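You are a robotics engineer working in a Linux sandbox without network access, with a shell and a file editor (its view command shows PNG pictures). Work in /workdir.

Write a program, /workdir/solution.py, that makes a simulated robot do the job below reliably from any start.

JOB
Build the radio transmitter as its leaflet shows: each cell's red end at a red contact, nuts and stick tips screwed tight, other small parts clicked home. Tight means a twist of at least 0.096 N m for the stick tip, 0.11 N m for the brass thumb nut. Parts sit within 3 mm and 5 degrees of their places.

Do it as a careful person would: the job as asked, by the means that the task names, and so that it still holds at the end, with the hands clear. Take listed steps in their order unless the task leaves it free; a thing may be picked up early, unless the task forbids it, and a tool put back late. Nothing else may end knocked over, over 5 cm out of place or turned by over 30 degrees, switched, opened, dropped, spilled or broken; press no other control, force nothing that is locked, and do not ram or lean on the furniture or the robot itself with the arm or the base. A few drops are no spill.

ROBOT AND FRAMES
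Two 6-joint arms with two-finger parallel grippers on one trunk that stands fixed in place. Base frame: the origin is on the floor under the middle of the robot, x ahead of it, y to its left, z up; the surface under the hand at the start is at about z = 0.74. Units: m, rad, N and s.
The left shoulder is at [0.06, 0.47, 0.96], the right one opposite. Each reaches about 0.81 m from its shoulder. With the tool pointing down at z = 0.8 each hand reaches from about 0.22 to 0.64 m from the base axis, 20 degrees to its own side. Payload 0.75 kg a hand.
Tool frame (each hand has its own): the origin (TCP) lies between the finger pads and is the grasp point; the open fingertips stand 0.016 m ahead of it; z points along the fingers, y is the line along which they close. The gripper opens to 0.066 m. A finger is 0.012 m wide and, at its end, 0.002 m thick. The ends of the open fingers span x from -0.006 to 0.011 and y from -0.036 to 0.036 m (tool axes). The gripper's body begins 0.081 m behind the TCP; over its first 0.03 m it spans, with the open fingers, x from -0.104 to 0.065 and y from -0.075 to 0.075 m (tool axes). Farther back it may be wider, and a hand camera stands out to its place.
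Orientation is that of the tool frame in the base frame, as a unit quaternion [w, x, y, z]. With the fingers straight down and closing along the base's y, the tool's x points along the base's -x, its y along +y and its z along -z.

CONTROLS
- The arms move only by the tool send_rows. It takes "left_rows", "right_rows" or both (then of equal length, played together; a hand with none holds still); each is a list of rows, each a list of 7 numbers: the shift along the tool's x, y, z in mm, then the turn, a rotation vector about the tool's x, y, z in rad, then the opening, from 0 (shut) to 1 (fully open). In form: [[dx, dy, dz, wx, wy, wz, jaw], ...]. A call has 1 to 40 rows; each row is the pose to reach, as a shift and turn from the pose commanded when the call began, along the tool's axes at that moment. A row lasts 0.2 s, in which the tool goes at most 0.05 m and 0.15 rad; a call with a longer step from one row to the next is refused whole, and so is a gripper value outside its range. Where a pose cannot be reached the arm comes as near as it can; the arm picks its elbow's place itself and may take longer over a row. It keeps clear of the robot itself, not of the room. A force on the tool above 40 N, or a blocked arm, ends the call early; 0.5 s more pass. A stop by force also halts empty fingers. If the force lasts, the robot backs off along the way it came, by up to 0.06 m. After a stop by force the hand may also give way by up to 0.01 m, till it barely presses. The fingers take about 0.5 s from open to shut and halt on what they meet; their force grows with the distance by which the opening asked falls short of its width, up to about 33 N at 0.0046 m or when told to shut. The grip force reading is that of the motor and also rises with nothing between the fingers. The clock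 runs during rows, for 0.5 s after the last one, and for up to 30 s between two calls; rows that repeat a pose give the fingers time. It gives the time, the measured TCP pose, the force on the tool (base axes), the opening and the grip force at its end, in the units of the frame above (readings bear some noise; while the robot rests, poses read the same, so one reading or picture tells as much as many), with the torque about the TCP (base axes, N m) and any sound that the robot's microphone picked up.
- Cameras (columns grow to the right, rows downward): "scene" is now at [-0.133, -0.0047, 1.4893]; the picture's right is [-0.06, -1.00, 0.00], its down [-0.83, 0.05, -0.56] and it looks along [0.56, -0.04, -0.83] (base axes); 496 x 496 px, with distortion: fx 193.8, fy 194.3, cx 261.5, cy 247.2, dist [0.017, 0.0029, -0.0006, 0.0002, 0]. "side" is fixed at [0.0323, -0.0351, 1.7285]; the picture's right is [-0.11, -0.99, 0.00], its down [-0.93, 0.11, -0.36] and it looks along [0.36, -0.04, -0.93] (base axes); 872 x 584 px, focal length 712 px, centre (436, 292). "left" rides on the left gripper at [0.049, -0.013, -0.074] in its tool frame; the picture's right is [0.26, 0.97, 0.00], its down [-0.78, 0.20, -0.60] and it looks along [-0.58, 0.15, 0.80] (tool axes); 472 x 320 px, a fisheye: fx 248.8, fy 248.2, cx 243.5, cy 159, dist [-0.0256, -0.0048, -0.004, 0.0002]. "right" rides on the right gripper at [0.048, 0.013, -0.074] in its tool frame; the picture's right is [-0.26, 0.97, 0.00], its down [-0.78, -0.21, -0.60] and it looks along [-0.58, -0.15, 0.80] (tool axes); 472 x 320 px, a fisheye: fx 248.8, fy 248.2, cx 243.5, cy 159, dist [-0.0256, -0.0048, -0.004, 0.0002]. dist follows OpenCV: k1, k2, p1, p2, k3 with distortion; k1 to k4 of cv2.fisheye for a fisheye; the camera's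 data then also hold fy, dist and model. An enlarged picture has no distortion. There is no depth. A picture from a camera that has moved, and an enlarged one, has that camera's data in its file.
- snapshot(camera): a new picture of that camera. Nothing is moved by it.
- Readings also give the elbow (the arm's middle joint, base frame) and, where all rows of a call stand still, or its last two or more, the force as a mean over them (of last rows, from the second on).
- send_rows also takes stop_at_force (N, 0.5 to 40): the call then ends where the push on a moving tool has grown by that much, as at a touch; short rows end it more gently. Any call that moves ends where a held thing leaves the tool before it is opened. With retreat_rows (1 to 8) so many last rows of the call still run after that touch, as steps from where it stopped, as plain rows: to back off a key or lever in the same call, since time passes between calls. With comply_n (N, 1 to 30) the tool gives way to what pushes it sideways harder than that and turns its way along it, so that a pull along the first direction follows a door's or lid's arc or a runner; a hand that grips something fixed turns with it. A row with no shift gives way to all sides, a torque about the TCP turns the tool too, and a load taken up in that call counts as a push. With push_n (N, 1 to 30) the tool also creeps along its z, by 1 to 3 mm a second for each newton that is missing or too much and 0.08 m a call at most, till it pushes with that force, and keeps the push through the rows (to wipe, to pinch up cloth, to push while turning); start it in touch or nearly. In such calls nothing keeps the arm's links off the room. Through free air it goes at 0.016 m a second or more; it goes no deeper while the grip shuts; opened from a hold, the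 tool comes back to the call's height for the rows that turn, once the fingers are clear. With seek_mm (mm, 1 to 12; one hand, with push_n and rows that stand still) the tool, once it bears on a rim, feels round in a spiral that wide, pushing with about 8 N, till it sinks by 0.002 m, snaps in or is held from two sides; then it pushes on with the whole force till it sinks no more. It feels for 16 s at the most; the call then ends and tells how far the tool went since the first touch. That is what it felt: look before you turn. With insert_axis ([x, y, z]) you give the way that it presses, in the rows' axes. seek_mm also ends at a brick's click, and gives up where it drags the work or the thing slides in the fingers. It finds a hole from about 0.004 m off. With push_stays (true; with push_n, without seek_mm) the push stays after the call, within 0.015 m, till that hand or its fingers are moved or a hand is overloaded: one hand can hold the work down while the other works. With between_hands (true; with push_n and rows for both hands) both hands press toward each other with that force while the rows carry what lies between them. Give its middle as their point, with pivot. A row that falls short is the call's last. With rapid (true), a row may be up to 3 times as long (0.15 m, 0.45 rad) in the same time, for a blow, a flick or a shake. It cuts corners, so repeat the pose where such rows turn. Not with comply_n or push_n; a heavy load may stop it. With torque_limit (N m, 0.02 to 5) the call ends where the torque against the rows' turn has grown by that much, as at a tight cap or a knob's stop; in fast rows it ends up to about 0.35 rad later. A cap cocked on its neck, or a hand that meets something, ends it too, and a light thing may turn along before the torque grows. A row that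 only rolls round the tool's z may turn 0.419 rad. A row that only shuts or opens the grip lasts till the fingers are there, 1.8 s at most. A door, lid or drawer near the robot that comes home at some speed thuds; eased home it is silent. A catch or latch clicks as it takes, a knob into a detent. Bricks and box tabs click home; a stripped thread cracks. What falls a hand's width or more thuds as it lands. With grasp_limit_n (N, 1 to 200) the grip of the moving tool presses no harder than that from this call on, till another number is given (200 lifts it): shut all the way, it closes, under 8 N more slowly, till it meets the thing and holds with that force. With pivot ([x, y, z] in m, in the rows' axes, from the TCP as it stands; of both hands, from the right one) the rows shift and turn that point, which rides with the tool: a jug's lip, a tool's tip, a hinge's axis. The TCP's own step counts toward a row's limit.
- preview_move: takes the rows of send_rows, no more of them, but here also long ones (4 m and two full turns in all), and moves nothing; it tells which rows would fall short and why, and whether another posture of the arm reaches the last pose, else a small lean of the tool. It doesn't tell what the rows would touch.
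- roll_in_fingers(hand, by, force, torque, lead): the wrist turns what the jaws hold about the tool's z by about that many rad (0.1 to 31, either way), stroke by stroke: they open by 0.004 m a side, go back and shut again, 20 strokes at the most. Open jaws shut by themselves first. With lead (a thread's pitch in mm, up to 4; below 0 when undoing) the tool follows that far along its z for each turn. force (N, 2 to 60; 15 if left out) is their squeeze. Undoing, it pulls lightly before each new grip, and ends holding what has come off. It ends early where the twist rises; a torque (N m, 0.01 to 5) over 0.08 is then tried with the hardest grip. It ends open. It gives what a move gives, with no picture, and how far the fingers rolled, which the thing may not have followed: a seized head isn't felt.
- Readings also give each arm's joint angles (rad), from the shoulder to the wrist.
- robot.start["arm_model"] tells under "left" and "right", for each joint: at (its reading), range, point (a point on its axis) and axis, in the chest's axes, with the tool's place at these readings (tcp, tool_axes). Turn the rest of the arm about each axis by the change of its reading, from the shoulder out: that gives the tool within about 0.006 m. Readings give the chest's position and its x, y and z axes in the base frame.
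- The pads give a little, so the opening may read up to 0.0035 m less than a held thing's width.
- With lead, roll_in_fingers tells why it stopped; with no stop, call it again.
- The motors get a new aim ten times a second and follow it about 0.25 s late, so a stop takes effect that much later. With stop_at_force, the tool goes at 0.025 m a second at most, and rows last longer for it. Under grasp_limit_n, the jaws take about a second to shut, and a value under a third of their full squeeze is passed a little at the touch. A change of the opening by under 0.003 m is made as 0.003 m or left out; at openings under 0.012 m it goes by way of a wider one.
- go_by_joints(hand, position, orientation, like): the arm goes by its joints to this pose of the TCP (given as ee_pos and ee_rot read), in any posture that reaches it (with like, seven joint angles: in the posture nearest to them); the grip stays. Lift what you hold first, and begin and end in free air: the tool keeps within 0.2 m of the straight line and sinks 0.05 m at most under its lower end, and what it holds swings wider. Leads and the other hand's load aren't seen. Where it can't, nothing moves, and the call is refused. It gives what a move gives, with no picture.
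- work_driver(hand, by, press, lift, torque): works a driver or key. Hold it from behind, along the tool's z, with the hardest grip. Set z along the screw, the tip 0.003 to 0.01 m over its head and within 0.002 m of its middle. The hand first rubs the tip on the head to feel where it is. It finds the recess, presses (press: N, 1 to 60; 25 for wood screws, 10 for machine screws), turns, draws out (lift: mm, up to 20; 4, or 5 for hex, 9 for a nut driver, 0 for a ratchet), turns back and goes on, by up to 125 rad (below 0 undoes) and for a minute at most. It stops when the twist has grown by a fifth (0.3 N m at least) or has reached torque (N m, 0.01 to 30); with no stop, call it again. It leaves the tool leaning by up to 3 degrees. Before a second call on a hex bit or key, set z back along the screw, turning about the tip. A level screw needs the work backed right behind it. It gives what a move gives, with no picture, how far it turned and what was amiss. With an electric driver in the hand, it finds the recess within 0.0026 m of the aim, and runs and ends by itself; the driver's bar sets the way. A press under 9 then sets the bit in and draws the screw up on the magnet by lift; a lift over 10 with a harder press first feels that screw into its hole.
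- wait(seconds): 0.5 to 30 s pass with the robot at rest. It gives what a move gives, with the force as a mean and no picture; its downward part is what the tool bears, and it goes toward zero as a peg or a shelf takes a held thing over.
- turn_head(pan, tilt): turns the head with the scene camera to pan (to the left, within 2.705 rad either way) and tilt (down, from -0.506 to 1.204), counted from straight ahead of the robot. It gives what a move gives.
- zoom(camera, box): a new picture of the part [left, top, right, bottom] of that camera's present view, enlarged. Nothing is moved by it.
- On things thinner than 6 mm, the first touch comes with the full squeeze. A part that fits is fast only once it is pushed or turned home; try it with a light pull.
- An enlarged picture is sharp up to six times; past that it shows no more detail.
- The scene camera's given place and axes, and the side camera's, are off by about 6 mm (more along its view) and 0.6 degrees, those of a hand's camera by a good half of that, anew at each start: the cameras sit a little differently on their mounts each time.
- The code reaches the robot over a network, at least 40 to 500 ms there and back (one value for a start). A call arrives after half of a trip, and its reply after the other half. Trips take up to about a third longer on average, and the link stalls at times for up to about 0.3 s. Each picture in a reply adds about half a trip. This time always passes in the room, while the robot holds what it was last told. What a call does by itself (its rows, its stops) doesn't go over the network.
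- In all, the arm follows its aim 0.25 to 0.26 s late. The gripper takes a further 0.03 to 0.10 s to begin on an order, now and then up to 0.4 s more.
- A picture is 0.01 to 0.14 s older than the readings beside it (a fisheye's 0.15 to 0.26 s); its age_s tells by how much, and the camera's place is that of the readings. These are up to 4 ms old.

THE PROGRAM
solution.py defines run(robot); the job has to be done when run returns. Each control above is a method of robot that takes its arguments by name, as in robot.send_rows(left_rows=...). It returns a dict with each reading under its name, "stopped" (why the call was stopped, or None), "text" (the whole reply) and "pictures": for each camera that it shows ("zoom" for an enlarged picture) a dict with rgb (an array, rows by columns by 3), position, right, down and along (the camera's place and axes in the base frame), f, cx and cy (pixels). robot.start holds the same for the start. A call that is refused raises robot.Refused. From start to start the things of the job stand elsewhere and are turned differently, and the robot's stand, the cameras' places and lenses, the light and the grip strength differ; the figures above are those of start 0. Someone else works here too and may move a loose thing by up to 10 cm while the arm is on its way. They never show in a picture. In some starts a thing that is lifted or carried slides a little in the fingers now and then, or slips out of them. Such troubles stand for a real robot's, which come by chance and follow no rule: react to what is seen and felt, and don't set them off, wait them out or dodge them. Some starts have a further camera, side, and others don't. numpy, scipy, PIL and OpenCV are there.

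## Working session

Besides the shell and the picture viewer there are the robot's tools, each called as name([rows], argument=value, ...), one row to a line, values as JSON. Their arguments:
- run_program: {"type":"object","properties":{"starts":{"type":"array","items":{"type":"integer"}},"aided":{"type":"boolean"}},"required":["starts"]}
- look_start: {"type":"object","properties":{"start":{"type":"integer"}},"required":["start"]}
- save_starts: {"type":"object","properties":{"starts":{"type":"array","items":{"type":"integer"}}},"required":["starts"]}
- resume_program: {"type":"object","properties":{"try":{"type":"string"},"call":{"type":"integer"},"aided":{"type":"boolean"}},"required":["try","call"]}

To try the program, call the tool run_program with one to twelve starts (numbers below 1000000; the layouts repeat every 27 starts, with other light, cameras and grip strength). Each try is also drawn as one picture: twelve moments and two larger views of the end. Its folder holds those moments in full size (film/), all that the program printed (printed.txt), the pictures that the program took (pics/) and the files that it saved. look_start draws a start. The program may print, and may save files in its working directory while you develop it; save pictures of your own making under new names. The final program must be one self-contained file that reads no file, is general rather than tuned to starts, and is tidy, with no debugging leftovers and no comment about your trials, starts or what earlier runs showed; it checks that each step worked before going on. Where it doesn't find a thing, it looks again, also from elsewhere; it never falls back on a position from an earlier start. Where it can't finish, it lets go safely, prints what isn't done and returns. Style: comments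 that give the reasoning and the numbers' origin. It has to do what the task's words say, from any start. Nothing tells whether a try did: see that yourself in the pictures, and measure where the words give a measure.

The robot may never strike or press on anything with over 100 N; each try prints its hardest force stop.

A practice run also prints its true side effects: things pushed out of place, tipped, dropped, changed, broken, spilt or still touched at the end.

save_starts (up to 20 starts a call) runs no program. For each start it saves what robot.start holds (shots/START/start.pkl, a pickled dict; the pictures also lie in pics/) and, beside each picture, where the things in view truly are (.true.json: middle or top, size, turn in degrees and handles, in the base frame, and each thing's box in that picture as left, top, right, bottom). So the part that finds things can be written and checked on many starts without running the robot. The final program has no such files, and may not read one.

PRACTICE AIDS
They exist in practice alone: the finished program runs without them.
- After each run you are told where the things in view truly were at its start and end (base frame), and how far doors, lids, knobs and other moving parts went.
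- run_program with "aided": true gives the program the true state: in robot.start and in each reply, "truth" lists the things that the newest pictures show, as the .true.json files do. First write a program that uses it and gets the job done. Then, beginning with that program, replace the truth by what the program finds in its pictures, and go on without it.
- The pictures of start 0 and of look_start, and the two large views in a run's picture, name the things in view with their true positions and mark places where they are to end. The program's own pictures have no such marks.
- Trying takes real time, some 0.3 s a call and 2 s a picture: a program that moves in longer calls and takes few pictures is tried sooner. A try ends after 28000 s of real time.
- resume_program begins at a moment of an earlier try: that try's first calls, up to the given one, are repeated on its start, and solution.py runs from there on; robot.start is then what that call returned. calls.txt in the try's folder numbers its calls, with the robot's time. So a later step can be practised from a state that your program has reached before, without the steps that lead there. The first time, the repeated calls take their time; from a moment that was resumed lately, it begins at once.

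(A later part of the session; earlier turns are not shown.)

```bash
cd /workdir && cat src/20_vision.py src/25_finding.py
```

```text
# ----------------------------------------------------------------------------------------------
# Seeing: draw the shapes as a camera would see them, then move them till their edges lie on the
# picture's edges.
# ----------------------------------------------------------------------------------------------

class View:
    """An undistorted picture and the camera's pose T (x right, y down, z along its sight)."""

    def __init__(self, rgb, f, cx, cy, T):
        self.rgb, self.f, self.centre, self.T = rgb, f, np.array([cx, cy]), T
        self.size = rgb.shape[1::-1]
        self.smooth = cv2.GaussianBlur(rgb.astype(np.float32), (0, 0), 0.7)

    def project(self, points):
        c = apply(inv(self.T), points)
        return self.f * c[..., :2] / np.maximum(c[..., 2:], 1e-3) + self.centre

    def ray(self, pixel):
        return self.T[:3, :3] @ unit(np.r_[(np.asarray(pixel) - self.centre) / self.f, 1])

    def on_level(self, pixel, z):
        d = self.ray(pixel)
        return self.T[:3, 3] + d * (z - self.T[2, 3]) / d[2]

    def inside(self, pixels, margin=0):
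        return np.all((pixels >= margin) & (pixels <= np.array(self.size) - 1 - margin), axis=-1)


def tone(rgb):
    """Brightness on a scale where a step is a ratio, so edges of black plastic count as well."""
    return np.log(np.asarray(rgb, np.float32) + 25)


def clip_near(points, near=4.0):
    kept = []
    for a, b in zip(points, np.roll(points, -1, 0)):
        if a[2] >= near:
            kept.append(a)
        if (a[2] >= near) != (b[2] >= near):
            kept.append(a + (b - a) * (near - a[2]) / (b[2] - a[2]))
    return np.array(kept)


class Drawing:
    """What a view would show of things [(mesh, pose)]: colour, paint, 1 / depth and whose each pixel is."""

    def __init__(self, view, things, over=None):
        W, H = view.size
        if over is None:
            self.rgb = np.full((H, W, 3), 193, np.float32)
            self.nearness, self.paint = np.zeros((H, W), np.float32), np.full((H, W), PAINT['table'], np.uint8)
        else:
            self.rgb, self.nearness, self.paint = over.rgb.copy(), over.nearness.copy(), over.paint.copy()
        self.owner = np.full((H, W), -1, np.int16)
        xs = ((np.arange(W) - view.centre[0]) / view.f).astype(np.float32)
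        ys = ((np.arange(H) - view.centre[1]) / view.f).astype(np.float32)
        for number, (mesh, T) in enumerate(things):
            M = inv(view.T) @ T
            normals = mesh.normals @ M[:3, :3].T
            levels = mesh.levels + normals @ M[:3, 3]
            points = apply(M, mesh.points)
            pixels = view.f * points[:, :2] / np.maximum(points[:, 2:], 4.0) + view.centre
            starts = mesh.first[:-1]
            low, high = np.minimum.reduceat(pixels, starts), np.maximum.reduceat(pixels, starts)
            cut = np.minimum.reduceat(points[:, 2], starts) < 4.0
            shown = (levels < -1e-6) & (np.maximum.reduceat(points[:, 2], starts) > 4.0)
            shown &= cut | np.all((high >= 0) & (low < view.size), 1)
            # The room is lit from above: upright faces come out about half as bright as level ones.
            shade = 0.58 + 0.42 * np.clip(mesh.normals @ T[2, :3], -0.3, 1)
            for k in np.flatnonzero(shown):
                corners = pixels[mesh.first[k]:mesh.first[k + 1]]
                if cut[k]:
                    clipped = clip_near(points[mesh.first[k]:mesh.first[k + 1]])
                    corners = view.f * clipped[:, :2] / clipped[:, 2:] + view.centre
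                x0, y0 = np.maximum(corners.min(0), 0).astype(int)
                x1, y1 = np.minimum(corners.max(0) + 2, view.size).astype(int)
                if x1 <= x0 or y1 <= y0:
                    continue
                mask = np.zeros((y1 - y0, x1 - x0), np.uint8)
                cv2.fillConvexPoly(mask, np.round((corners - (x0, y0)) * 16).astype(np.int32), 1, shift=4)
                a, b, c = (normals[k] / levels[k]).astype(np.float32)
                near = np.minimum((a * xs[x0:x1] + c)[None] + (b * ys[y0:y1])[:, None],
                                  1 / max(points[mesh.first[k]:mesh.first[k + 1], 2].min(), 4.0))
                box = np.s_[y0:y1, x0:x1]
                mask = (mask > 0) & (near > self.nearness[box])
                np.copyto(self.nearness[box], near, where=mask)
                self.rgb[box][mask] = mesh.colours[k] * shade[k]
                self.paint[box][mask] = mesh.paints[k]
                self.owner[box][mask] = number


def sample(image, pixels):
    pixels = pixels.astype(np.float32)
    return cv2.remap(image, pixels[..., 0], pixels[..., 1], cv2.INTER_LINEAR, borderMode=cv2.BORDER_REPLICATE)


class Edges:
    """Points on the visible edges of a mesh, each with the picture's profile across its edge."""

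    def __init__(self, view, mesh, T, drawing, reach, most=700):
        eye = apply(inv(T), view.T[:3, 3])
        facing = (mesh.normals @ eye > mesh.levels)[mesh.sides]
        which = np.flatnonzero(np.where(mesh.smooth, facing.sum(1) == 1, facing.any(1)))
        depth = apply(inv(view.T) @ T, mesh.ends[which])[..., 2]
        which = which[depth.min(1) > 8]
        ends = view.project(apply(T, mesh.ends[which]))
        length = np.minimum(np.linalg.norm(ends[:, 1] - ends[:, 0], axis=1), 1500)
        # One point every 4 px along all the edges laid end to end.
        total = np.cumsum(length)
        at = np.arange(2.0, total[-1] if len(total) else 0, 4.0)
        k = np.searchsorted(total, at)
        share = 1 - (total[k] - at) / length[k]
        local = mesh.ends[which[k], 0] * (1 - share[:, None]) + mesh.ends[which[k], 1] * share[:, None]
        world = apply(T, local)
        pixels = view.project(world)
        along = (ends[k, 1] - ends[k, 0]) / np.linalg.norm(ends[k, 1] - ends[k, 0], axis=1)[:, None]
        across = along[:, ::-1] * [1, -1]
        keep = view.inside(pixels, 4)
        self.count = 0
        if keep.sum() < 3:
            return
        edge, share, local, world, pixels, along, across = (
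            v[keep] for v in (which[k], share, local, world, pixels, along, across))
        depth = apply(inv(view.T), world)[:, 2]
        # An edge shows where nothing stands before it and the drawing's colour changes across it.
        both = pixels[:, None] + np.array([-1.6, 1.6])[:, None] * across[:, None]
        column, row = np.round(both).astype(int).transpose(2, 0, 1)
        behind = 1 / np.maximum(drawing.nearness[row, column], 1e-9)
        step = np.diff(tone(drawing.rgb[row, column]), axis=1)[:, 0]
        contrast = np.linalg.norm(step, axis=1)
        slack = 1.0 + 5 * depth / view.f
        keep = (behind.min(1) > depth - 2.5 * slack) & (contrast > 0.12) & (drawing.owner[row, column] >= 0).any(1)
        keep &= behind.max(1) > depth - 0.5 * slack
        keep = np.flatnonzero(keep)
        keep = keep[np.linspace(0, len(keep) - 1, min(len(keep), most)).astype(int)]
        self.count = len(keep)
        if not self.count:
            return
        self.view, self.edge, self.share, self.local = view, edge[keep], share[keep], local[keep]
        self.pixels, self.across, self.reach = pixels[keep], across[keep], reach
        self.contrast = contrast[keep]
        offsets = np.arange(-reach - 1, reach + 2)[:, None] * self.across[:, None] + self.pixels[:, None]
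        profile = sum(sample(view.smooth, offsets + s * along[keep][:, None]) for s in (-1.3, 0, 1.3)) / 3
        slope = (profile[:, 2:] - profile[:, :-2]) / 2
        # Only a step of the expected sense counts; a fair one scores about 1, however strong.
        sense = step[keep] / self.contrast[:, None]
        self.rise = np.einsum('ntc,nc->nt', slope, sense)
        ratio = np.einsum('ntc,nc->nt', slope / (profile[:, 1:-1] + 25), sense)
        self.score = np.tanh(np.maximum(ratio, 0) / (0.03 + 0.09 * self.contrast[:, None]))

    def offsets(self, T):
        """How far the points have moved across their edges at pose T, and the rate per nudge."""
        view, world = self.view, apply(T, self.local)
        c = apply(inv(view.T), world)
        moved = np.sum((view.project(world) - self.pixels) * self.across, 1)
        rate = np.c_[self.across, -np.sum(self.across * c[:, :2], 1) / c[:, 2]] * (view.f / c[:, 2:])
        rate = rate @ view.T[:3, :3].T
        return moved, np.c_[rate, np.cross(world - T[:3, 3], rate)]

    def nearest_step(self, moved, width):
        """For each point the likeliest step within about width px of where it is, and its score."""
        rise, t = self.rise, np.arange(-self.reach + 1, self.reach)
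        peak = (rise[:, 1:-1] >= rise[:, :-2]) & (rise[:, 1:-1] > rise[:, 2:])
        merit = peak * self.score[:, 1:-1] * np.exp(-0.5 * ((t - moved[:, None]) / width) ** 2)
        k, rows = merit.argmax(1), np.arange(self.count)
        a, b, c = rise[rows, k], rise[rows, k + 1], rise[rows, k + 2]
        fine = np.clip(0.5 * (a - c) / np.minimum(a - 2 * b + c, -1e-6), -0.5, 0.5)
        return t[k] + fine, self.score[rows, k + 1] * (merit[rows, k] > 0.01)


def search(edge_sets, T, cov, rng):
    """The nudge, of those that cov allows, that puts the most edge points on steps in the pictures."""
    rates = np.vstack([e.offsets(T)[1] for e in edge_sets])
    scores = np.vstack([e.score for e in edge_sets])
    some = np.linspace(0, len(rates) - 1, min(len(rates), 260)).astype(int)
    rates, scores, reach = rates[some], scores[some], edge_sets[0].reach
    root = np.linalg.cholesky(cov + 1e-12 * np.eye(6))
    rates = (rates @ root).astype(np.float32)
    rows = np.arange(len(rates)) * (2 * reach + 1)
    # Steps in the search shrink fastest along the directions that move the picture most.
    gains, axes = np.linalg.eigh(rates.T @ rates / len(rates))
    gains = np.sqrt(np.maximum(gains, 1e-9))
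    crowd = rng.normal(size=(1500, 6)) * 1.1
    crowd[0] = 0
    for blur in (5.0, 3.5, 2.4, 1.6, 1.1, 0.8):
        if blur > 0.45 * reach:
            continue
        half = int(2.5 * blur) + 1
        bell = np.exp(-0.5 * (np.arange(-half, half + 1) / blur) ** 2)
        padded = np.pad(scores, ((0, 0), (half, half)))
        table = np.max([w * padded[:, i:i + 2 * reach + 1] for i, w in enumerate(bell)], axis=0)
        table[:, [0, -1]] = 0
        for _ in range(2):
            at = np.clip(np.round(crowd.astype(np.float32) @ rates.T).astype(np.int32) + reach, 0, 2 * reach)
            merit = table.ravel()[at + rows].mean(1) - 0.004 * np.sum(crowd ** 2, 1)
            best = crowd[np.argsort(-merit)[:40]]
            steps = rng.normal(size=(40, 14, 6)) * np.minimum(0.6 * blur / gains, 0.6) @ axes.T
            crowd = np.vstack([best, (best[:, None] + steps).reshape(-1, 6)])
    return root @ crowd[0]


@dataclass
class Fit:
    T: np.ndarray
    cov: np.ndarray
    match: float        # share of the edge points that lie on a step in the picture
    count: int


def align(views, mesh, T, cov, backdrops=None, play=0.0, seek=True):
    """The mesh's pose that fits the views, starting from T with covariance cov.

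    backdrops holds, for each view, a Drawing of everything else, which may hide parts of the mesh.
    Each camera may be about play mm off its given place.
    """
    backdrops = backdrops or [None] * len(views)
    start, prior, rng = T, np.linalg.inv(cov + 1e-12 * np.eye(6)), np.random.default_rng(0)
    slips, play = np.zeros((len(views), 3)), max(play, 1e-3)

    def edges(reach):
        found = [Edges(v, mesh, shifted(T, s), Drawing(v, [(mesh, shifted(T, s))], b), reach)
                 for v, b, s in zip(views, backdrops, slips)]
        return {k: e for k, e in enumerate(found) if e.count}

    sets = edges(7)
    if seek and sets:
        rates = np.vstack([e.offsets(T)[1] for e in sets.values()])
        doubt = np.sqrt(np.percentile(np.sum(rates @ (cov + spread(play, 0)) * rates, 1), 80))
        T = nudged(T, search(list(edges(int(np.clip(3 * doubt, 6, 60))).values()), T, cov, rng))
        if play > 0.1 and len(views) > 1:
            for k, e in edges(int(np.clip(3 * play * np.abs(rates[:, :3]).max(), 6, 30))).items():
                slips[k] = search([e], T, spread(play, 0), rng)[:3]
        sets = edges(7)
    for widths in ((2.5, 1.8, 1.3, 1.0), (1.5, 1.0, 0.8, 0.8)):
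        count = sum(e.count for e in sets.values())
        if count < 8:
            return Fit(start, cov, 0.0, 0)
        for width in widths:
            information = np.eye(6 + slips.size) / play ** 2
            information[:6, :6] = prior
            pull, hits = np.r_[prior @ gap(T, start), -slips.ravel() / play ** 2], 0
            for k, e in sets.items():
                moved, rate = e.offsets(shifted(T, slips[k]))
                rate = np.c_[rate, np.kron(np.eye(len(views))[k], rate[:, :3])]
                found, score = e.nearest_step(moved, width)
                weight = score / (1 + ((found - moved) / (0.7 * width)) ** 2) ** 2
                # Neighbouring points err together (blur, bevels), so each counts as 1.5 px of noise.
                information += rate.T * weight @ rate / 1.5 ** 2
                pull += rate.T @ (weight * (found - moved)) / 1.5 ** 2
                hits += np.sum((score > 0.35) & (np.abs(found - moved) < 1.3))
            after = np.linalg.inv(information)
            step = after @ pull
            T, slips = nudged(T, step[:6]), slips + step[6:].reshape(-1, 3)
        if widths[0] > 2:
            sets = edges(7)
    return Fit(T, after[:6, :6], hits / count, count)


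def mosaic(views, middle, size):
    """One view from several that were taken from the same place, looking at a point."""
    eye = views[0].T[:3, 3]
    along = unit(middle - eye)
    right = unit(np.cross(along, EZ))
    whole = View(np.zeros((size[1], size[0], 3), np.uint8), max(v.f for v in views), (size[0] - 1) / 2, (size[1] - 1) / 2,
                 pose(eye, np.c_[right, np.cross(along, right), along]))
    rays = np.dstack([*np.meshgrid(*((np.arange(n) - c) / whole.f for n, c in zip(size, whole.centre))), np.ones(size[::-1])])
    rgb, best = np.zeros(whole.rgb.shape), np.zeros(size[::-1])
    for view in views:
        pixels = view.project(apply(whole.T, 1000 * rays))
        inset = np.minimum(pixels, np.array(view.size) - 1 - pixels).min(2)
        rgb[inset > best], best = sample(view.rgb, pixels)[inset > best], np.maximum(inset, best)
    rgb[best == 0] = PAINTS['table']
    return View(rgb.astype(np.uint8), whole.f, *whole.centre, whole.T)
# ----------------------------------------------------------------------------------------------
# Finding a part by its colours, in any attitude, before its edges give the exact pose.
# ----------------------------------------------------------------------------------------------

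# Each colour is a ray in the plane of log(R / G) and log(B / G): its bearing and half width in
# degrees, and the distance from grey at which it begins. The grey-blue board lies 0.2 along 'blue'.
HUES = dict(purple=(72, 22, 0.24), red=(0, 16, 0.4), orange=(-44, 21, 0.33), gold=(-79, 14, 0.2),
            lime=(-112, 17, 0.13), green=(-158, 14, 0.5), teal=(176, 11, 0.28), blue=(130, 22, 0.33))


def colour_maps(view, backdrop=None):
    """How well each pixel fits each paint, from 0 to 1."""
    log = np.log(view.smooth + 12)
    a, b = log[..., 0] - log[..., 1], log[..., 2] - log[..., 1]
    bearing, strength, light = np.arctan2(b, a) / DEG, np.hypot(a, b), view.smooth.mean(2)
    maps = {name: ramp(np.abs((bearing - middle + 180) % 360 - 180), half + 3, half - 3) * ramp(strength, 0.8 * least, 1.2 * least)
            for name, (middle, half, least) in HUES.items()}
    plain = 1 - np.max(list(maps.values()), axis=0)
    # Exposure varies, so dark and bright are judged against the board.
    board = (strength < 0.3) & (b - a > 0.08)
    if backdrop is not None and np.sum(board & (backdrop.paint == PAINT['board'])) > 2000:
        board &= backdrop.paint == PAINT['board']
    light = light / (np.percentile(light[board], 60) if board.sum() > 500 else light.mean())
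    maps.update(black=plain * ramp(light, 0.8, 0.6), white=plain * (0.4 + 0.6 * ramp(light, 1.05, 1.35)),
                hole=ramp(light, 0.7, 0.4), metal=0.6 * plain)
    return maps


@functools.cache
class Looks:
    """A part from 160 sides: for each, points spread evenly over its outline's area, and their paints."""

    def __init__(self, kind, points=110):
        mesh, self.middle, self.radius = kind.mesh, kind.middle, kind.radius
        z, a = np.linspace(-0.994, 0.994, 160), np.arange(160) * np.pi * (3 - np.sqrt(5))
        self.sides = np.c_[np.sqrt(1 - z ** 2) * np.cos(a), np.sqrt(1 - z ** 2) * np.sin(a), z]
        self.corners = kind.corners[np.unique((kind.corners @ self.sides.T).argmax(0))] - self.middle
        self.points, self.paints, self.areas, rng = [], [], [], np.random.default_rng(0)
        view = View(np.zeros((64, 64, 3)), 31 * 1000 / self.radius, 31.5, 31.5, None)
        for side in self.sides:
            view.T = pose(self.middle + 1000 * side, swing(EZ, -side))
            drawing = Drawing(view, [(mesh, np.eye(4))])
            rows, columns = np.nonzero(drawing.owner >= 0)
            self.areas.append(len(rows) * (self.radius / 31) ** 2)
            some = ((np.arange(points) + rng.random(points)) * len(rows) / points).astype(int)
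            rows, columns = rows[some], columns[some]
            rays = np.c_[(np.c_[columns, rows] - view.centre) / view.f, np.ones(points)]
            self.points.append(apply(view.T, rays / drawing.nearness[rows, columns][:, None]) - self.middle)
            self.paints.append(drawing.paint[rows, columns])
        self.points, self.areas = np.array(self.points, np.float32), np.array(self.areas)
        self.used, paints = np.unique(self.paints, return_inverse=True)
        self.paints = paints.reshape(len(self.sides), points)


class Evidence:
    """What one view says for and against a part at a given pose near a point."""

    def __init__(self, view, maps, backdrop, looks, near):
        self.view, self.looks = view, looks
        depth = apply(inv(view.T), near)[2]
        self.scale = view.f / depth
        half = int(self.scale * (2 * looks.radius + 15))
        middle = np.clip(np.round(view.project(near)).astype(int), 0, np.array(view.size) - 1)
        self.corner = np.maximum(middle - half, 0)
        box = np.s_[self.corner[1]:middle[1] + half + 1, self.corner[0]:middle[0] + half + 1]
        hidden = backdrop.nearness[box] > 1 / max(depth - looks.radius, 10)
        self.gains = []
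        for paint in looks.used:
            name = list(PAINTS)[paint]
            gain = 2 * maps[name][box] - 1 if name in maps else np.zeros(hidden.shape, np.float32)
            # The colour of a known thing is no sign of the part, nor is the lack of it behind one.
            known = cv2.dilate((backdrop.paint[box] == paint).astype(np.uint8), np.ones((5, 5))) > 0
            self.gains.append(np.where(hidden, 0, np.where(known, np.minimum(gain, 0), gain)).astype(np.float32))
        self.blur(0.3)

    def blur(self, mm):
        self.blurred = np.pad([cv2.GaussianBlur(g, (0, 0), mm * self.scale) for g in self.gains], ((0, 0), (1, 1), (1, 1)))

    def weigh(self, middles, turns):
        """For many poses: the mean gain over the outline, and its area."""
        view, looks = self.view, self.looks
        side = (np.einsum('nij,ni->nj', turns, view.T[:3, 3] - middles) @ looks.sides.T).argmax(1)
        to_camera = (view.T[:3, :3].T @ turns).astype(np.float32)
        c = looks.points[side] @ to_camera.transpose(0, 2, 1) + apply(inv(view.T), middles)[:, None].astype(np.float32)
        pixels = (view.f * c[..., :2] / c[..., 2:] + (view.centre - self.corner + 1.5)).astype(np.int32)
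        rows, columns = (np.clip(pixels[..., 1 - k], 0, self.blurred.shape[1 + k] - 1) for k in (0, 1))
        return self.blurred[looks.paints[side], rows, columns].mean(1), looks.areas[side]


def unsteadiness(kind, turns):
    """The angle between each attitude and the nearest in which the part stands or lies still on the level."""
    up = turns[..., 2, :]
    tilts = np.array([0] + [max(rest) for rest in kind.rests]) * DEG
    angle = np.abs(np.arccos(up[..., 2:].clip(-1, 1)) - tilts).min(-1)
    return np.maximum(angle, np.arccos(np.abs(up).max(-1).clip(0, 1))) if kind.symmetry else angle


def colour_merit(kind, evidence, ground, middles, turns, lenience=0.0):
    """The share of a typical outline that is rightly coloured, less the share that is wrongly so."""
    looks = Looks(kind)
    merit = np.mean([(gain + lenience) * area for gain, area in (e.weigh(middles, turns) for e in evidence)], axis=0)
    # A loose part neither sinks into the ground nor floats over it, and it seldom leans.
    corners = looks.corners @ turns.transpose(0, 2, 1) + middles[:, None]
    sunk = (ground.under(corners, -3) - corners[..., 2]).max(1)
    afloat = (corners[..., 2] - ground.under(corners, 3)).min(1)
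    return (merit / looks.areas.mean() - 0.004 * np.maximum(sunk - 1, 0) ** 2 - 0.002 * np.maximum(afloat - 1, 0) ** 2
            - 0.12 * ramp(unsteadiness(kind, turns), 0, 20 * DEG))


def colour_poses(kind, evidence, ground, near, most=3):
    """The distinct poses that best explain the colours round a point, best first, with their merits.

    With several views the point is about the part's middle; with one it is any spot of its colour.
    """
    looks, rng, doubt = Looks(kind), np.random.default_rng(0), min(4 + 0.2 * kind.radius, 10)
    rests = Rotation.from_euler('xy', [UPRIGHT] + kind.rests, degrees=True).as_matrix()
    turns = np.concatenate([Rotation.random(1000, random_state=0).as_matrix(),
                            about_z(rng.uniform(0, 2 * np.pi, 3000)) @ rests[rng.integers(len(rests), size=3000)]])
    middles = near + rng.normal(size=(len(turns), 3)) * (0.3 if len(evidence) == 1 else 0.7) * doubt
    if len(evidence) == 1:
        coloured = looks.points[looks.used[looks.paints] == PAINT[kind.colour]]
        middles -= np.einsum('nij,nj->ni', turns, rng.choice(coloured, len(turns)))
        # One view tells no distance; the part lies where the line of sight sets it on the ground.
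        sight = unit(near - evidence[0].view.T[:3, 3])
        middles += np.outer(ground.under(near, -8) - (turns[:, 2] @ looks.corners.T).min(1) - middles[:, 2], sight / sight[2])
    keep = 60
    for step in (1.0, 0.8, 0.6, 0.45, 0.35, 0.25, 0.18, 0.12, 0.08):
        for e in evidence:
            e.blur(max(0.4 * step * doubt, 0.3))
        # Blur dilutes a colour, which must not favour the poses with the smallest outline.
        merit = colour_merit(kind, evidence, ground, middles, turns, max(0.6 * step - 0.1, 0))
        # Each line of descent goes on by itself, so that different attitudes stay in the race.
        best = np.argsort(-merit)[:keep] if step == 1 else merit.reshape(-1, 20).argmax(1) + 20 * np.arange(len(merit) // 20)
        best = best[np.argsort(-merit[best])[:keep]]
        found, keep = (middles[best], turns[best], merit[best]), max(int(0.8 * keep), 16)
        jolt = rng.normal(size=(len(best), 20, 6)) * step * rng.uniform(0.2, 1, (len(best), 20, 1))
        jolt[:, 0], jolt[:, :10, 2:5] = 0, 0            # half of the trials only slide and spin on the level
        middles = (found[0][:, None] + doubt * jolt[..., :3]).reshape(-1, 3)
        turns = (Rotation.from_rotvec(min(0.35, 1.2 * doubt / kind.radius) * jolt[..., 3:].reshape(-1, 3)).as_matrix()
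                 @ np.repeat(found[1], 20, 0))
    poses = []
    for middle, turn, merit in zip(*found):
        T = pose(middle - turn @ kind.middle, turn)
        if all(mismatch(T, other, kind.symmetry)[1] > 25 * DEG for other, _ in poses):
            poses.append((T, merit))
    return poses[:most]


def colour_spots(view, maps, backdrop, ground, kind):
    """Points on the table near which the kind's colour shows and no known thing accounts for it, likeliest first."""
    known = np.isin(backdrop.paint, [PAINT[name] for name in PAINTS if name not in ('table', 'board', 'wood', 'mat')
                                     and (name == kind.colour or kind.colour == 'black')])
    scale = view.f / np.linalg.norm(view.T[:3, 3] - view.on_level(view.centre, 0))
    shown = maps[kind.colour] * (cv2.dilate(known.astype(np.uint8), np.ones((int(4 * scale) | 1,) * 2)) == 0)
    size = scale * min(0.25 * np.sqrt(Looks(kind).areas.mean()), 9)
    # A spot stands out from what is round it, unlike a shirt of the same colour.
    response = cv2.GaussianBlur(shown, (0, 0), size) - cv2.blur(shown, (int(12 * size),) * 2)
    rows, columns = np.nonzero((response > 0.08) & (response == cv2.dilate(response, np.ones((int(4 * size) | 1,) * 2))))
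    spots = []
    for k in np.argsort(-response[rows, columns]):
        # The line of sight ends where it comes within half a part's height of the ground.
        line = np.array([view.on_level((columns[k], rows[k]), z) for z in range(70, -10, -2)])
        spot = line[np.argmax(line[:, 2] - ground.under(line, -8) <= min(kind.middle[2], 25))]
        if -255 < spot[0] < 175 and abs(spot[1]) < 335:
            spots.append(spot)
    return spots


def nearest_twin(T, like, symmetry):
    """Of the poses that look the same as T (symmetry: how many per turn about z, 0 if round), the one nearest to like."""
    R = T[:3, :3].T @ like[:3, :3]
    spin = np.arctan2(R[1, 0] - R[0, 1], R[0, 0] + R[1, 1])
    if symmetry:
        spin = np.round(spin * symmetry / (2 * np.pi)) * 2 * np.pi / symmetry
    return T @ pose(R=about_z(spin))


def mismatch(T, U, symmetry):
    """The distance and the angle between two poses of a part."""
    g = gap(nearest_twin(T, U, symmetry), U)
    return np.linalg.norm(g[:3]), np.linalg.norm(g[3:])
```

```bash
cd /workdir && cat src/30_kinematics.py src/40_hand.py
```

```text
# ----------------------------------------------------------------------------------------------
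# The arm's geometry (robot.start["arm_model"], turned back to all joints at zero), in the frame
# of its shoulder: a turret, two pitch joints, then roll, pitch and roll about one wrist point.
# ----------------------------------------------------------------------------------------------

SHOULDERS = {'left': np.array([60.0, 470, 960]), 'right': np.array([60.0, -470, 960])}
JOINT_SIGNS = {'left': np.array([-1, 1, 1, -1, 1, -1]), 'right': np.ones(6)}
UPPER_ARM, FOREARM, HAND = np.array([59.6, 0, 300]), 300.0, 199.8
UPPER_LENGTH, UPPER_LEAN = np.linalg.norm(UPPER_ARM), np.arctan2(UPPER_ARM[0], UPPER_ARM[2])
JOINT_LOW = np.array([-3.054, -1.815, 0.035, -3.054, -1.833, -3.054])
JOINT_HIGH = np.array([3.054, 1.222, 3.107, 3.054, 2.199, 3.054])


def linkage(q):
    """The tool's pose, and a point on each joint's axis and its direction."""
    turret = about_z(q[0])
    upper = turret @ about_y(q[1])
    fore = upper @ about_y(q[2])
    rolled = fore @ about_z(q[3])
    tool = rolled @ about_y(q[4]) @ about_z(q[5])
    elbow = upper @ UPPER_ARM
    wrist = elbow + FOREARM * fore[:, 2]
    points = np.array([np.zeros(3), np.zeros(3), elbow, wrist, wrist, wrist])
    axes = np.array([EZ, turret[:, 1], turret[:, 1], fore[:, 2], rolled[:, 1], tool[:, 2]])
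    return pose(wrist + HAND * tool[:, 2], tool), points, axes


def forward(q):
    """The tool's pose for one set of joint angles or many."""
    turret, shoulder, elbow, roll, pitch, spin = np.moveaxis(q, -1, 0)
    fore = about_z(turret) @ about_y(shoulder + elbow)
    tool = fore @ about_z(roll) @ about_y(pitch) @ about_z(spin)
    return pose(about_z(turret) @ about_y(shoulder) @ UPPER_ARM + FOREARM * fore[..., 2] + HAND * tool[..., 2], tool)


def clear_of_trunk(q):
    """Whether the robot lets its hand be there: balls on the hand against the trunk's upper front edge.

    The edge and the balls' sizes are fitted to what preview_move refuses, and hold 8 mm to spare.
    """
    balls = np.array([[0, 36, 0, 16], [0, -36, 0, 16], [0, 55, -50, 16], [0, -55, -50, 16], [0, 60, -96, 25], [0, -60, -96, 25],
                      [49, 0, -74, 11], [49, 0, -110, 13], [-80, 0, -100, 9], [-50, 0, -140, 53], [0, 0, -200, 45]])
    T = forward(q)
    beyond = (T[..., [0, 2], :3] @ balls[:, :3].T + T[..., [0, 2], 3:] - [[120], [-112]]).clip(0)
    return (np.linalg.norm(beyond, axis=-2) > balls[:, 3]).all(-1)


def jacobian(q):
    """The nudge of the tool per radian of each joint (columns)."""
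    T, points, axes = linkage(q)
    return np.vstack([np.cross(axes, T[:3, 3] - points).T, axes.T])


def wrist_of(T):
    return T[..., :3, 3] - HAND * T[..., :3, 2]


def inverse(T):
    """Joint angles (elbow up, wrist bent down) for one tool pose or many; the arm is straight if it is too far."""
    x, y, z = np.moveaxis(wrist_of(T), -1, 0)
    bend = np.arccos(np.clip((x * x + y * y + z * z - UPPER_LENGTH ** 2 - FOREARM ** 2)
                             / (2 * UPPER_LENGTH * FOREARM), -1, 1))
    turret = np.arctan2(y, x)
    shoulder = (np.arctan2(np.hypot(x, y), z) - UPPER_LEAN
                - np.arctan2(FOREARM * np.sin(bend), UPPER_LENGTH + FOREARM * np.cos(bend)))
    elbow = bend + UPPER_LEAN
    R = about_y(-shoulder - elbow) @ about_z(-turret) @ T[..., :3, :3]
    return np.stack([turret, shoulder, elbow, np.arctan2(R[..., 1, 2], R[..., 0, 2]),
                     np.arccos(np.clip(R[..., 2, 2], -1, 1)), np.arctan2(R[..., 2, 1], -R[..., 2, 0])], -1)
# ----------------------------------------------------------------------------------------------
# One arm with its gripper and camera. All poses here are true poses in the bench frame.
# ----------------------------------------------------------------------------------------------

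# The hand cameras' nominal places in the tool frame, from the robot's description.
MOUNTS = {side: pose([48.64, s * 12.88, -74.1],
                     np.c_[[-s * 0.2561, 0.9666, 0], [-0.7756, -s * 0.2056, -0.5967], [-0.5769, -s * 0.1527, 0.8024]])
          for side, s in (('left', -1), ('right', 1))}
JAW_OPEN = 66.0
PAD = np.array([3.5, 0, 9])                         # middle of the fingers' ends, in the tool frame
STIFFNESS = np.array([65, 270, 230, 45, 130, 9.0])    # N m / rad, measured with the hand held fast


class Trouble(Exception):
    """Something did not go as it should; the step is begun again with a fresh look."""


def orthonormal(R):
    u, _, v = np.linalg.svd(R)
    return u @ v


def camera_pose(picture):
    return pose(1000 * np.array(picture['position']),
                orthonormal(np.c_[picture['right'], picture['down'], picture['along']]))


def view_of(picture, T):
    # The pictures count pixels from the corner of the first one, numpy from its middle.
    return View(picture['rgb'], picture['f'], picture['cx'] - 0.5, picture['cy'] - 0.5, T)


def weight_torques(q):
    """Rough torque (N m) of the arm's own weight on each joint; only its trend with posture matters."""
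    T, points, axes = linkage(q)
    masses = ((1.2, points[2] / 2, 1), (1.0, (points[2] + points[4]) / 2, 2), (0.5, points[4], 3),
              (0.9, T[:3, 3] - 110 * T[:3, 2], 5))
    moments = np.array([sum(m * (c - points[j]) for m, c, last in masses if last >= j) for j in range(6)])
    return -9.81e-3 * (moments[:, 1] * axes[:, 0] - moments[:, 0] * axes[:, 1])


def sag_and_friction(q):
    """How far weight pulls each joint past its aim, and how far friction can hold it back (rad).

    The shares are fitted to free moves; the shoulder's friction grows with its load.
    """
    give = weight_torques(q) / STIFFNESS
    return (give * [0, 0.48, 0.27, 0.4, 0.7, 0],
            np.array([0.0028, 0.001 + 0.3 * abs(give[1]), 0.007, 0.0025, 0.0035, 0.0025]))


def lag(q, way):
    """Where the joints rest, counted from their aim, after moving in these directions."""
    sag, friction = sag_and_friction(q)
    return sag - way * friction


class Calibration:
    """Where an arm and its camera truly are for given joint readings, learnt from its own pictures.

    The unknowns x: an offset for each joint (0-5), how far shoulder, elbow and wrist bend under the
    arm's weight (6-8), a nudge of the shoulder (9-14) and one of the camera on its mount (15-20).
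    """

    def __init__(self, side, shoulder):
        self.shoulder, self.nominal_mount = shoulder, MOUNTS[side]
        self.doubt = np.r_[np.array([2, 1.5, 1.5, 3, 3, 3]) * DEG, np.array([0.1, 0.2, 0.3]) * DEG,
                           [12, 12, 4], np.array([0.1, 0.1, 0.7]) * DEG, [4, 4, 4], np.full(3, 0.4 * DEG)]
        self.x, self.cov = np.zeros(21), np.diag(self.doubt ** 2)
        self.sightings = []

    @property
    def base(self):
        return nudged(self.shoulder, self.x[9:15])

    @property
    def mount(self):
        return nudged(self.nominal_mount, self.x[15:21])

    def bends(self, q):
        """The joints' true angles minus their readings, per unit of x[:9]."""
        return np.c_[np.eye(6), np.diag(weight_torques(q))[:, [1, 2, 4]]]

    def tool(self, q):
        return self.base @ forward(q + self.bends(q) @ self.x[:9])

    def joints(self, T):
        """The readings at which the tool is truly at T."""
        q = inverse(inv(self.base) @ T)
        return q - self.bends(q) @ self.x[:9]

    def camera(self, q, bends):
        """The camera's pose and its nudge per unit of each unknown."""
        base = self.base
        T, points, axes = linkage(q + bends @ self.x[:9])
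        T, points, axes = base @ T, apply(base, points), axes @ base[:3, :3].T
        eye = T @ self.mount
        rate = np.zeros((6, 21))
        rate[:, :9] = np.vstack([np.cross(axes, eye[:3, 3] - points).T, axes.T]) @ bends
        rate[:, 9:15] = np.eye(6)
        rate[:3, 12:15] = -skew(eye[:3, 3] - base[:3, 3])
        rate[:, 15:] = np.kron(np.eye(2), T[:3, :3])
        return eye, rate

    def camera_doubt(self, q):
        rate = self.camera(q, self.bends(q))[1]
        return rate @ self.cov @ rate.T + spread(0.6, 0.15)

    def learn(self, q, eye, cov):
        """Take in a measured camera pose."""
        # The readings themselves scatter by about 0.35 mm and 0.06 degrees.
        self.sightings.append((q, self.bends(q), eye, np.linalg.inv(cov + spread(0.35, 0.06))))
        for _ in range(4):
            information = np.diag(self.doubt ** -2.0)
            pull = -information @ self.x
            for joints, bends, seen, weight in self.sightings:
                expected, rate = self.camera(joints, bends)
                miss = gap(expected, seen)
                weight = weight / (1 + miss @ weight @ miss / 30)
                information += rate.T @ weight @ rate
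                pull += rate.T @ weight @ miss
            self.cov = np.linalg.inv(information)
            self.x = self.x + self.cov @ pull


class Hand:
    def __init__(self, robot, side):
        self.robot, self.side = robot, side
        self.lens = robot.start['pictures'][side]
        self.model = Calibration(side, pose(SHOULDERS[side]))
        self.read(robot.start)
        self.aim = self.q.copy()            # the joint angles last commanded, as far as known
        self.astray = True                  # whether the aim is only guessed, as after a stop
        self.opening = self.width
        self.way = np.zeros(6)              # each joint's last direction, 0 where it is not known

    # ---- readings ----

    def read(self, reply):
        side = self.side
        coarse = np.delete(reply[side + '_joint angles'], 2) * JOINT_SIGNS[side]
        w, x, y, z = reply[side + '_ee_rot']
        told = pose(1000 * np.array(reply[side + '_ee_pos']) - SHOULDERS[side],
                    Rotation.from_quat([x, y, z, w]).as_matrix())
        # Joint and tool readings are rounded differently; together they are finer than either.
        weight = np.r_[np.full(3, 1 / 0.2), np.full(3, 1 / 0.0008)]
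        self.q = coarse + np.linalg.lstsq(np.vstack([jacobian(coarse) * weight[:, None], np.eye(6) / 0.0006]),
                                          np.r_[gap(forward(coarse), told) * weight, np.zeros(6)], rcond=None)[0]
        self.width = 1000 * reply[side + '_gripper_width']
        self.force = np.array(reply.get(side + '_mean force', reply[side + '_contact_force']))
        self.torque = np.array(reply[side + '_ft_torque'])
        self.reply = reply

    def call(self, name, **arguments):
        reply = getattr(self.robot, name)(**arguments)
        self.read(reply)
        return reply

    @property
    def T(self):
        return self.model.tool(self.q)

    # ---- moving ----

    def play(self, aims, openings=None, **options):
        """Send one row for each of these joint aims."""
        openings = [self.opening] * len(aims) if openings is None else openings
        reply = None
        while aims:
            rows, origin = [], inv(forward(self.aim))
            for q, opening in zip(aims[:40], openings):
                M = origin @ forward(q)
                turn = rotvec(M[:3, :3])
                if rows and np.linalg.norm(turn) > 2.0:
                    break
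                rows.append([float(v) for v in (*M[:3, 3], *turn, np.clip(opening / JAW_OPEN, 0, 1))])
            reply = self.call('send_rows', **{self.side + '_rows': rows}, **options)
            self.aim, self.opening = aims[len(rows) - 1], openings[len(rows) - 1]
            aims, openings = aims[len(rows):], openings[len(rows):]
            if reply['stopped'] or 'out of reach' in reply['text']:
                self.aim, self.astray = self.q - lag(self.q, 0), True
                raise Trouble(f'the {self.side} arm was stopped: {reply["stopped"] or "out of reach"}')
        return reply

    def line(self, T, pace=1.0):
        """Joint angles along the straight line from here to T, 40 mm and 0.12 rad apart at full pace."""
        start = self.T
        g = gap(start, T)
        n = int(max(np.linalg.norm(g[:3]) / 40, np.linalg.norm(g[3:]) / 0.12) / pace) + 1
        return [self.model.joints(nudged(start, g * k / n)) for k in range(1, n + 1)]

    def follow(self, path, load=None, hold=1, **options):
        """Lead the joints along a path, aiming past each point by what sag and friction will take.

        load is a force (N, bench axes) that the fingertips are to exert on top of that.
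        """
        aims, before, last, way = [], self.q, self.q, self.way
        for q in path:
            way, last = np.clip((q - last) / 0.002, -1, 1), q
            aims.append(q - lag(q, way) + (0 if load is None else self.strain(q, load)))
        rows = []
        for aim in aims:
            rows += self.steps_to(aim, rows[-1] if rows else None)
        reply = self.play(rows + rows[-1:] * hold, **options)
        self.way = np.sign(way) * (np.abs(self.q - before) > 0.01)
        return reply

    def move(self, T, pace=1.0, **options):
        return self.follow(self.line(T, pace), **options)

    def inch(self, T, point, sink=0.0, **options):
        """One fine step that brings a point of the tool over where it lies at pose T, and sink mm lower.

        Turret and wrist take the sideways error. The shoulder's friction is worth a centimetre, so it
        is never asked to turn back, and the elbow hardly moves the tool outwards when the arm is long.
        """
        here = self.T
        miss = np.r_[0.8 * (apply(T, point) - apply(here, point))[:2], -sink, 0, 0, 0]
        rate = jacobian(self.q)
        rate[:3] -= skew(here[:3, :3] @ point) @ rate[3:]
        weight = np.r_[4, 4, 2, np.full(3, 1 / 0.03)]
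        rate, ease = rate * weight[:, None], np.array([0.05, 0.05 if sink else 0.001, 0.004, 0.004, 0.02, 0.004])
        step = np.linalg.solve(rate.T @ rate + np.diag(ease ** -2), rate.T @ (miss * weight))
        aim = self.aim + step
        # The turret stays put till its aim is about 0.003 rad ahead, on either side.
        if abs(step[0]) < 0.0006:
            aim[0] = self.aim[0]
        elif np.sign(step[0]) * (self.aim[0] - self.q[0]) < 0.002:
            aim[0] = self.q[0] + step[0] + 0.002 * np.sign(step[0])
        return self.play(self.steps_to(aim, pace=0.25) + [aim], **options)

    def settle(self, T, point, height, tolerance):
        """Come down till a point of the tool is height mm over its place at T, and within tolerance sideways."""
        self.move(shifted(T, (height + 7) * EZ), 0.5)
        for step in range(14):
            miss = apply(self.T, point) - apply(T, point) - height * EZ
            if miss[2] < 1 and (np.hypot(*miss[:2]) < tolerance or step > 8):
                break
            self.inch(T, point, min(miss[2], 2.5) if miss[2] >= 1 else 0)
        trace('settled', step, miss)

    def strain(self, q, force):
        """How far the aim must lie beyond the joints for the pads to exert a force."""
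        arm = forward(q)[:3, :3] @ PAD
        return jacobian(q).T @ np.r_[force, np.cross(arm, force)] / 1000 / STIFFNESS

    def relax(self):
        """Aim at where the joints are, so that the hand neither presses nor springs when it lets go."""
        aim = self.q - lag(self.q, 0)
        self.way = np.zeros(6)
        return self.play(self.steps_to(aim, pace=0.3) + [aim])

    def steps_to(self, aim, start=None, pace=1.0):
        """Joint aims along the straight line to aim, each within a row's limits (50 mm, 0.15 rad)."""
        start = self.aim if start is None else start
        n = 1
        while True:
            aims = [start + (aim - start) * k / n for k in range(n + 1)]
            poses = [forward(q) for q in aims]
            gaps = np.array([gap(a, b) for a, b in zip(poses, poses[1:])])
            need = max(np.linalg.norm(gaps[:, :3], axis=1).max() / 40, np.linalg.norm(gaps[:, 3:], axis=1).max() / 0.13,
                       np.abs(aim - start).max() / n / 0.15) / pace
            if need <= 1:
                return aims[1:]
            n = max(n + 1, int(n * need))

    def jump(self, q):
        """Go to a posture by the joints; this also makes the commanded pose known again."""
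        goal = forward(q)
        x, y, z, w = Rotation.from_matrix(goal[:3, :3]).as_quat()
        self.call('go_by_joints', hand=self.side, position=[float(v) for v in (goal[:3, 3] + SHOULDERS[self.side]) / 1000],
                  orientation=[float(v) for v in (w, x, y, z)],
                  like=[float(v) for v in np.insert(q * JOINT_SIGNS[self.side], 2, 0)])
        self.aim, self.way, self.astray = q, np.zeros(6), False

    def rest(self, rows=1):
        return self.play([self.aim] * rows)

    def set_jaws(self, opening, rows=2, **options):
        return self.play([self.aim] * rows, [opening] * rows, **options)

    # ---- looking ----

    def look(self, point, span):
        """An enlarged picture about span mm wide around a point; the camera is placed as the model has it."""
        lens = self.lens
        ray = apply(inv(self.T @ self.model.mount), point)
        off_axis = np.arctan2(np.hypot(*ray[:2]), ray[2])
        radius = off_axis * (1 + sum(k * off_axis ** (2 * i + 2) for i, k in enumerate(lens['dist'])))
        middle = np.array([lens['cx'], lens['cy']]) + lens['f'] * radius * unit(ray[:2])
        size = np.array(lens['rgb'].shape[1::-1])
        half = np.clip(lens['f'] * np.arctan(span / 2 / np.linalg.norm(ray)), size[0] / 12, size[1] / 2)
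        middle = np.clip(middle, half, size - half)
        picture = self.robot.zoom(camera=self.side,
                                  box=[float(v) for v in (*(middle - half), *(middle + half))])['pictures']['zoom']
        # The joints creep a little after a move, which the picture's own reading tells.
        told = shifted(camera_pose(picture), -SHOULDERS[self.side]) @ inv(MOUNTS[self.side])
        weight = np.r_[np.full(3, 1 / 0.3), np.full(3, 1 / 0.0008)]
        self.q = self.q + np.linalg.lstsq(np.vstack([jacobian(self.q) * weight[:, None], np.eye(6) / 0.001]),
                                          np.r_[gap(forward(self.q), told) * weight, np.zeros(6)], rcond=None)[0]
        return view_of(picture, self.T @ self.model.mount)


def place_camera(view, mesh, cov, backdrop=None, seek=True):
    """Correct the view's camera pose (with covariance cov) by fixed things; gives the fit and the new covariance."""
    # Moving the camera one way is moving the things the other way, about the bench's origin.
    carry = np.eye(6)
    carry[:3, 3:] = skew(view.T[:3, 3])
    fit = align([view], mesh, np.eye(4), carry @ cov @ carry.T, [backdrop], seek=seek)
    back = np.linalg.inv(carry)
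    return Fit(inv(fit.T) @ view.T, back @ fit.cov @ back.T, fit.match, fit.count)
```

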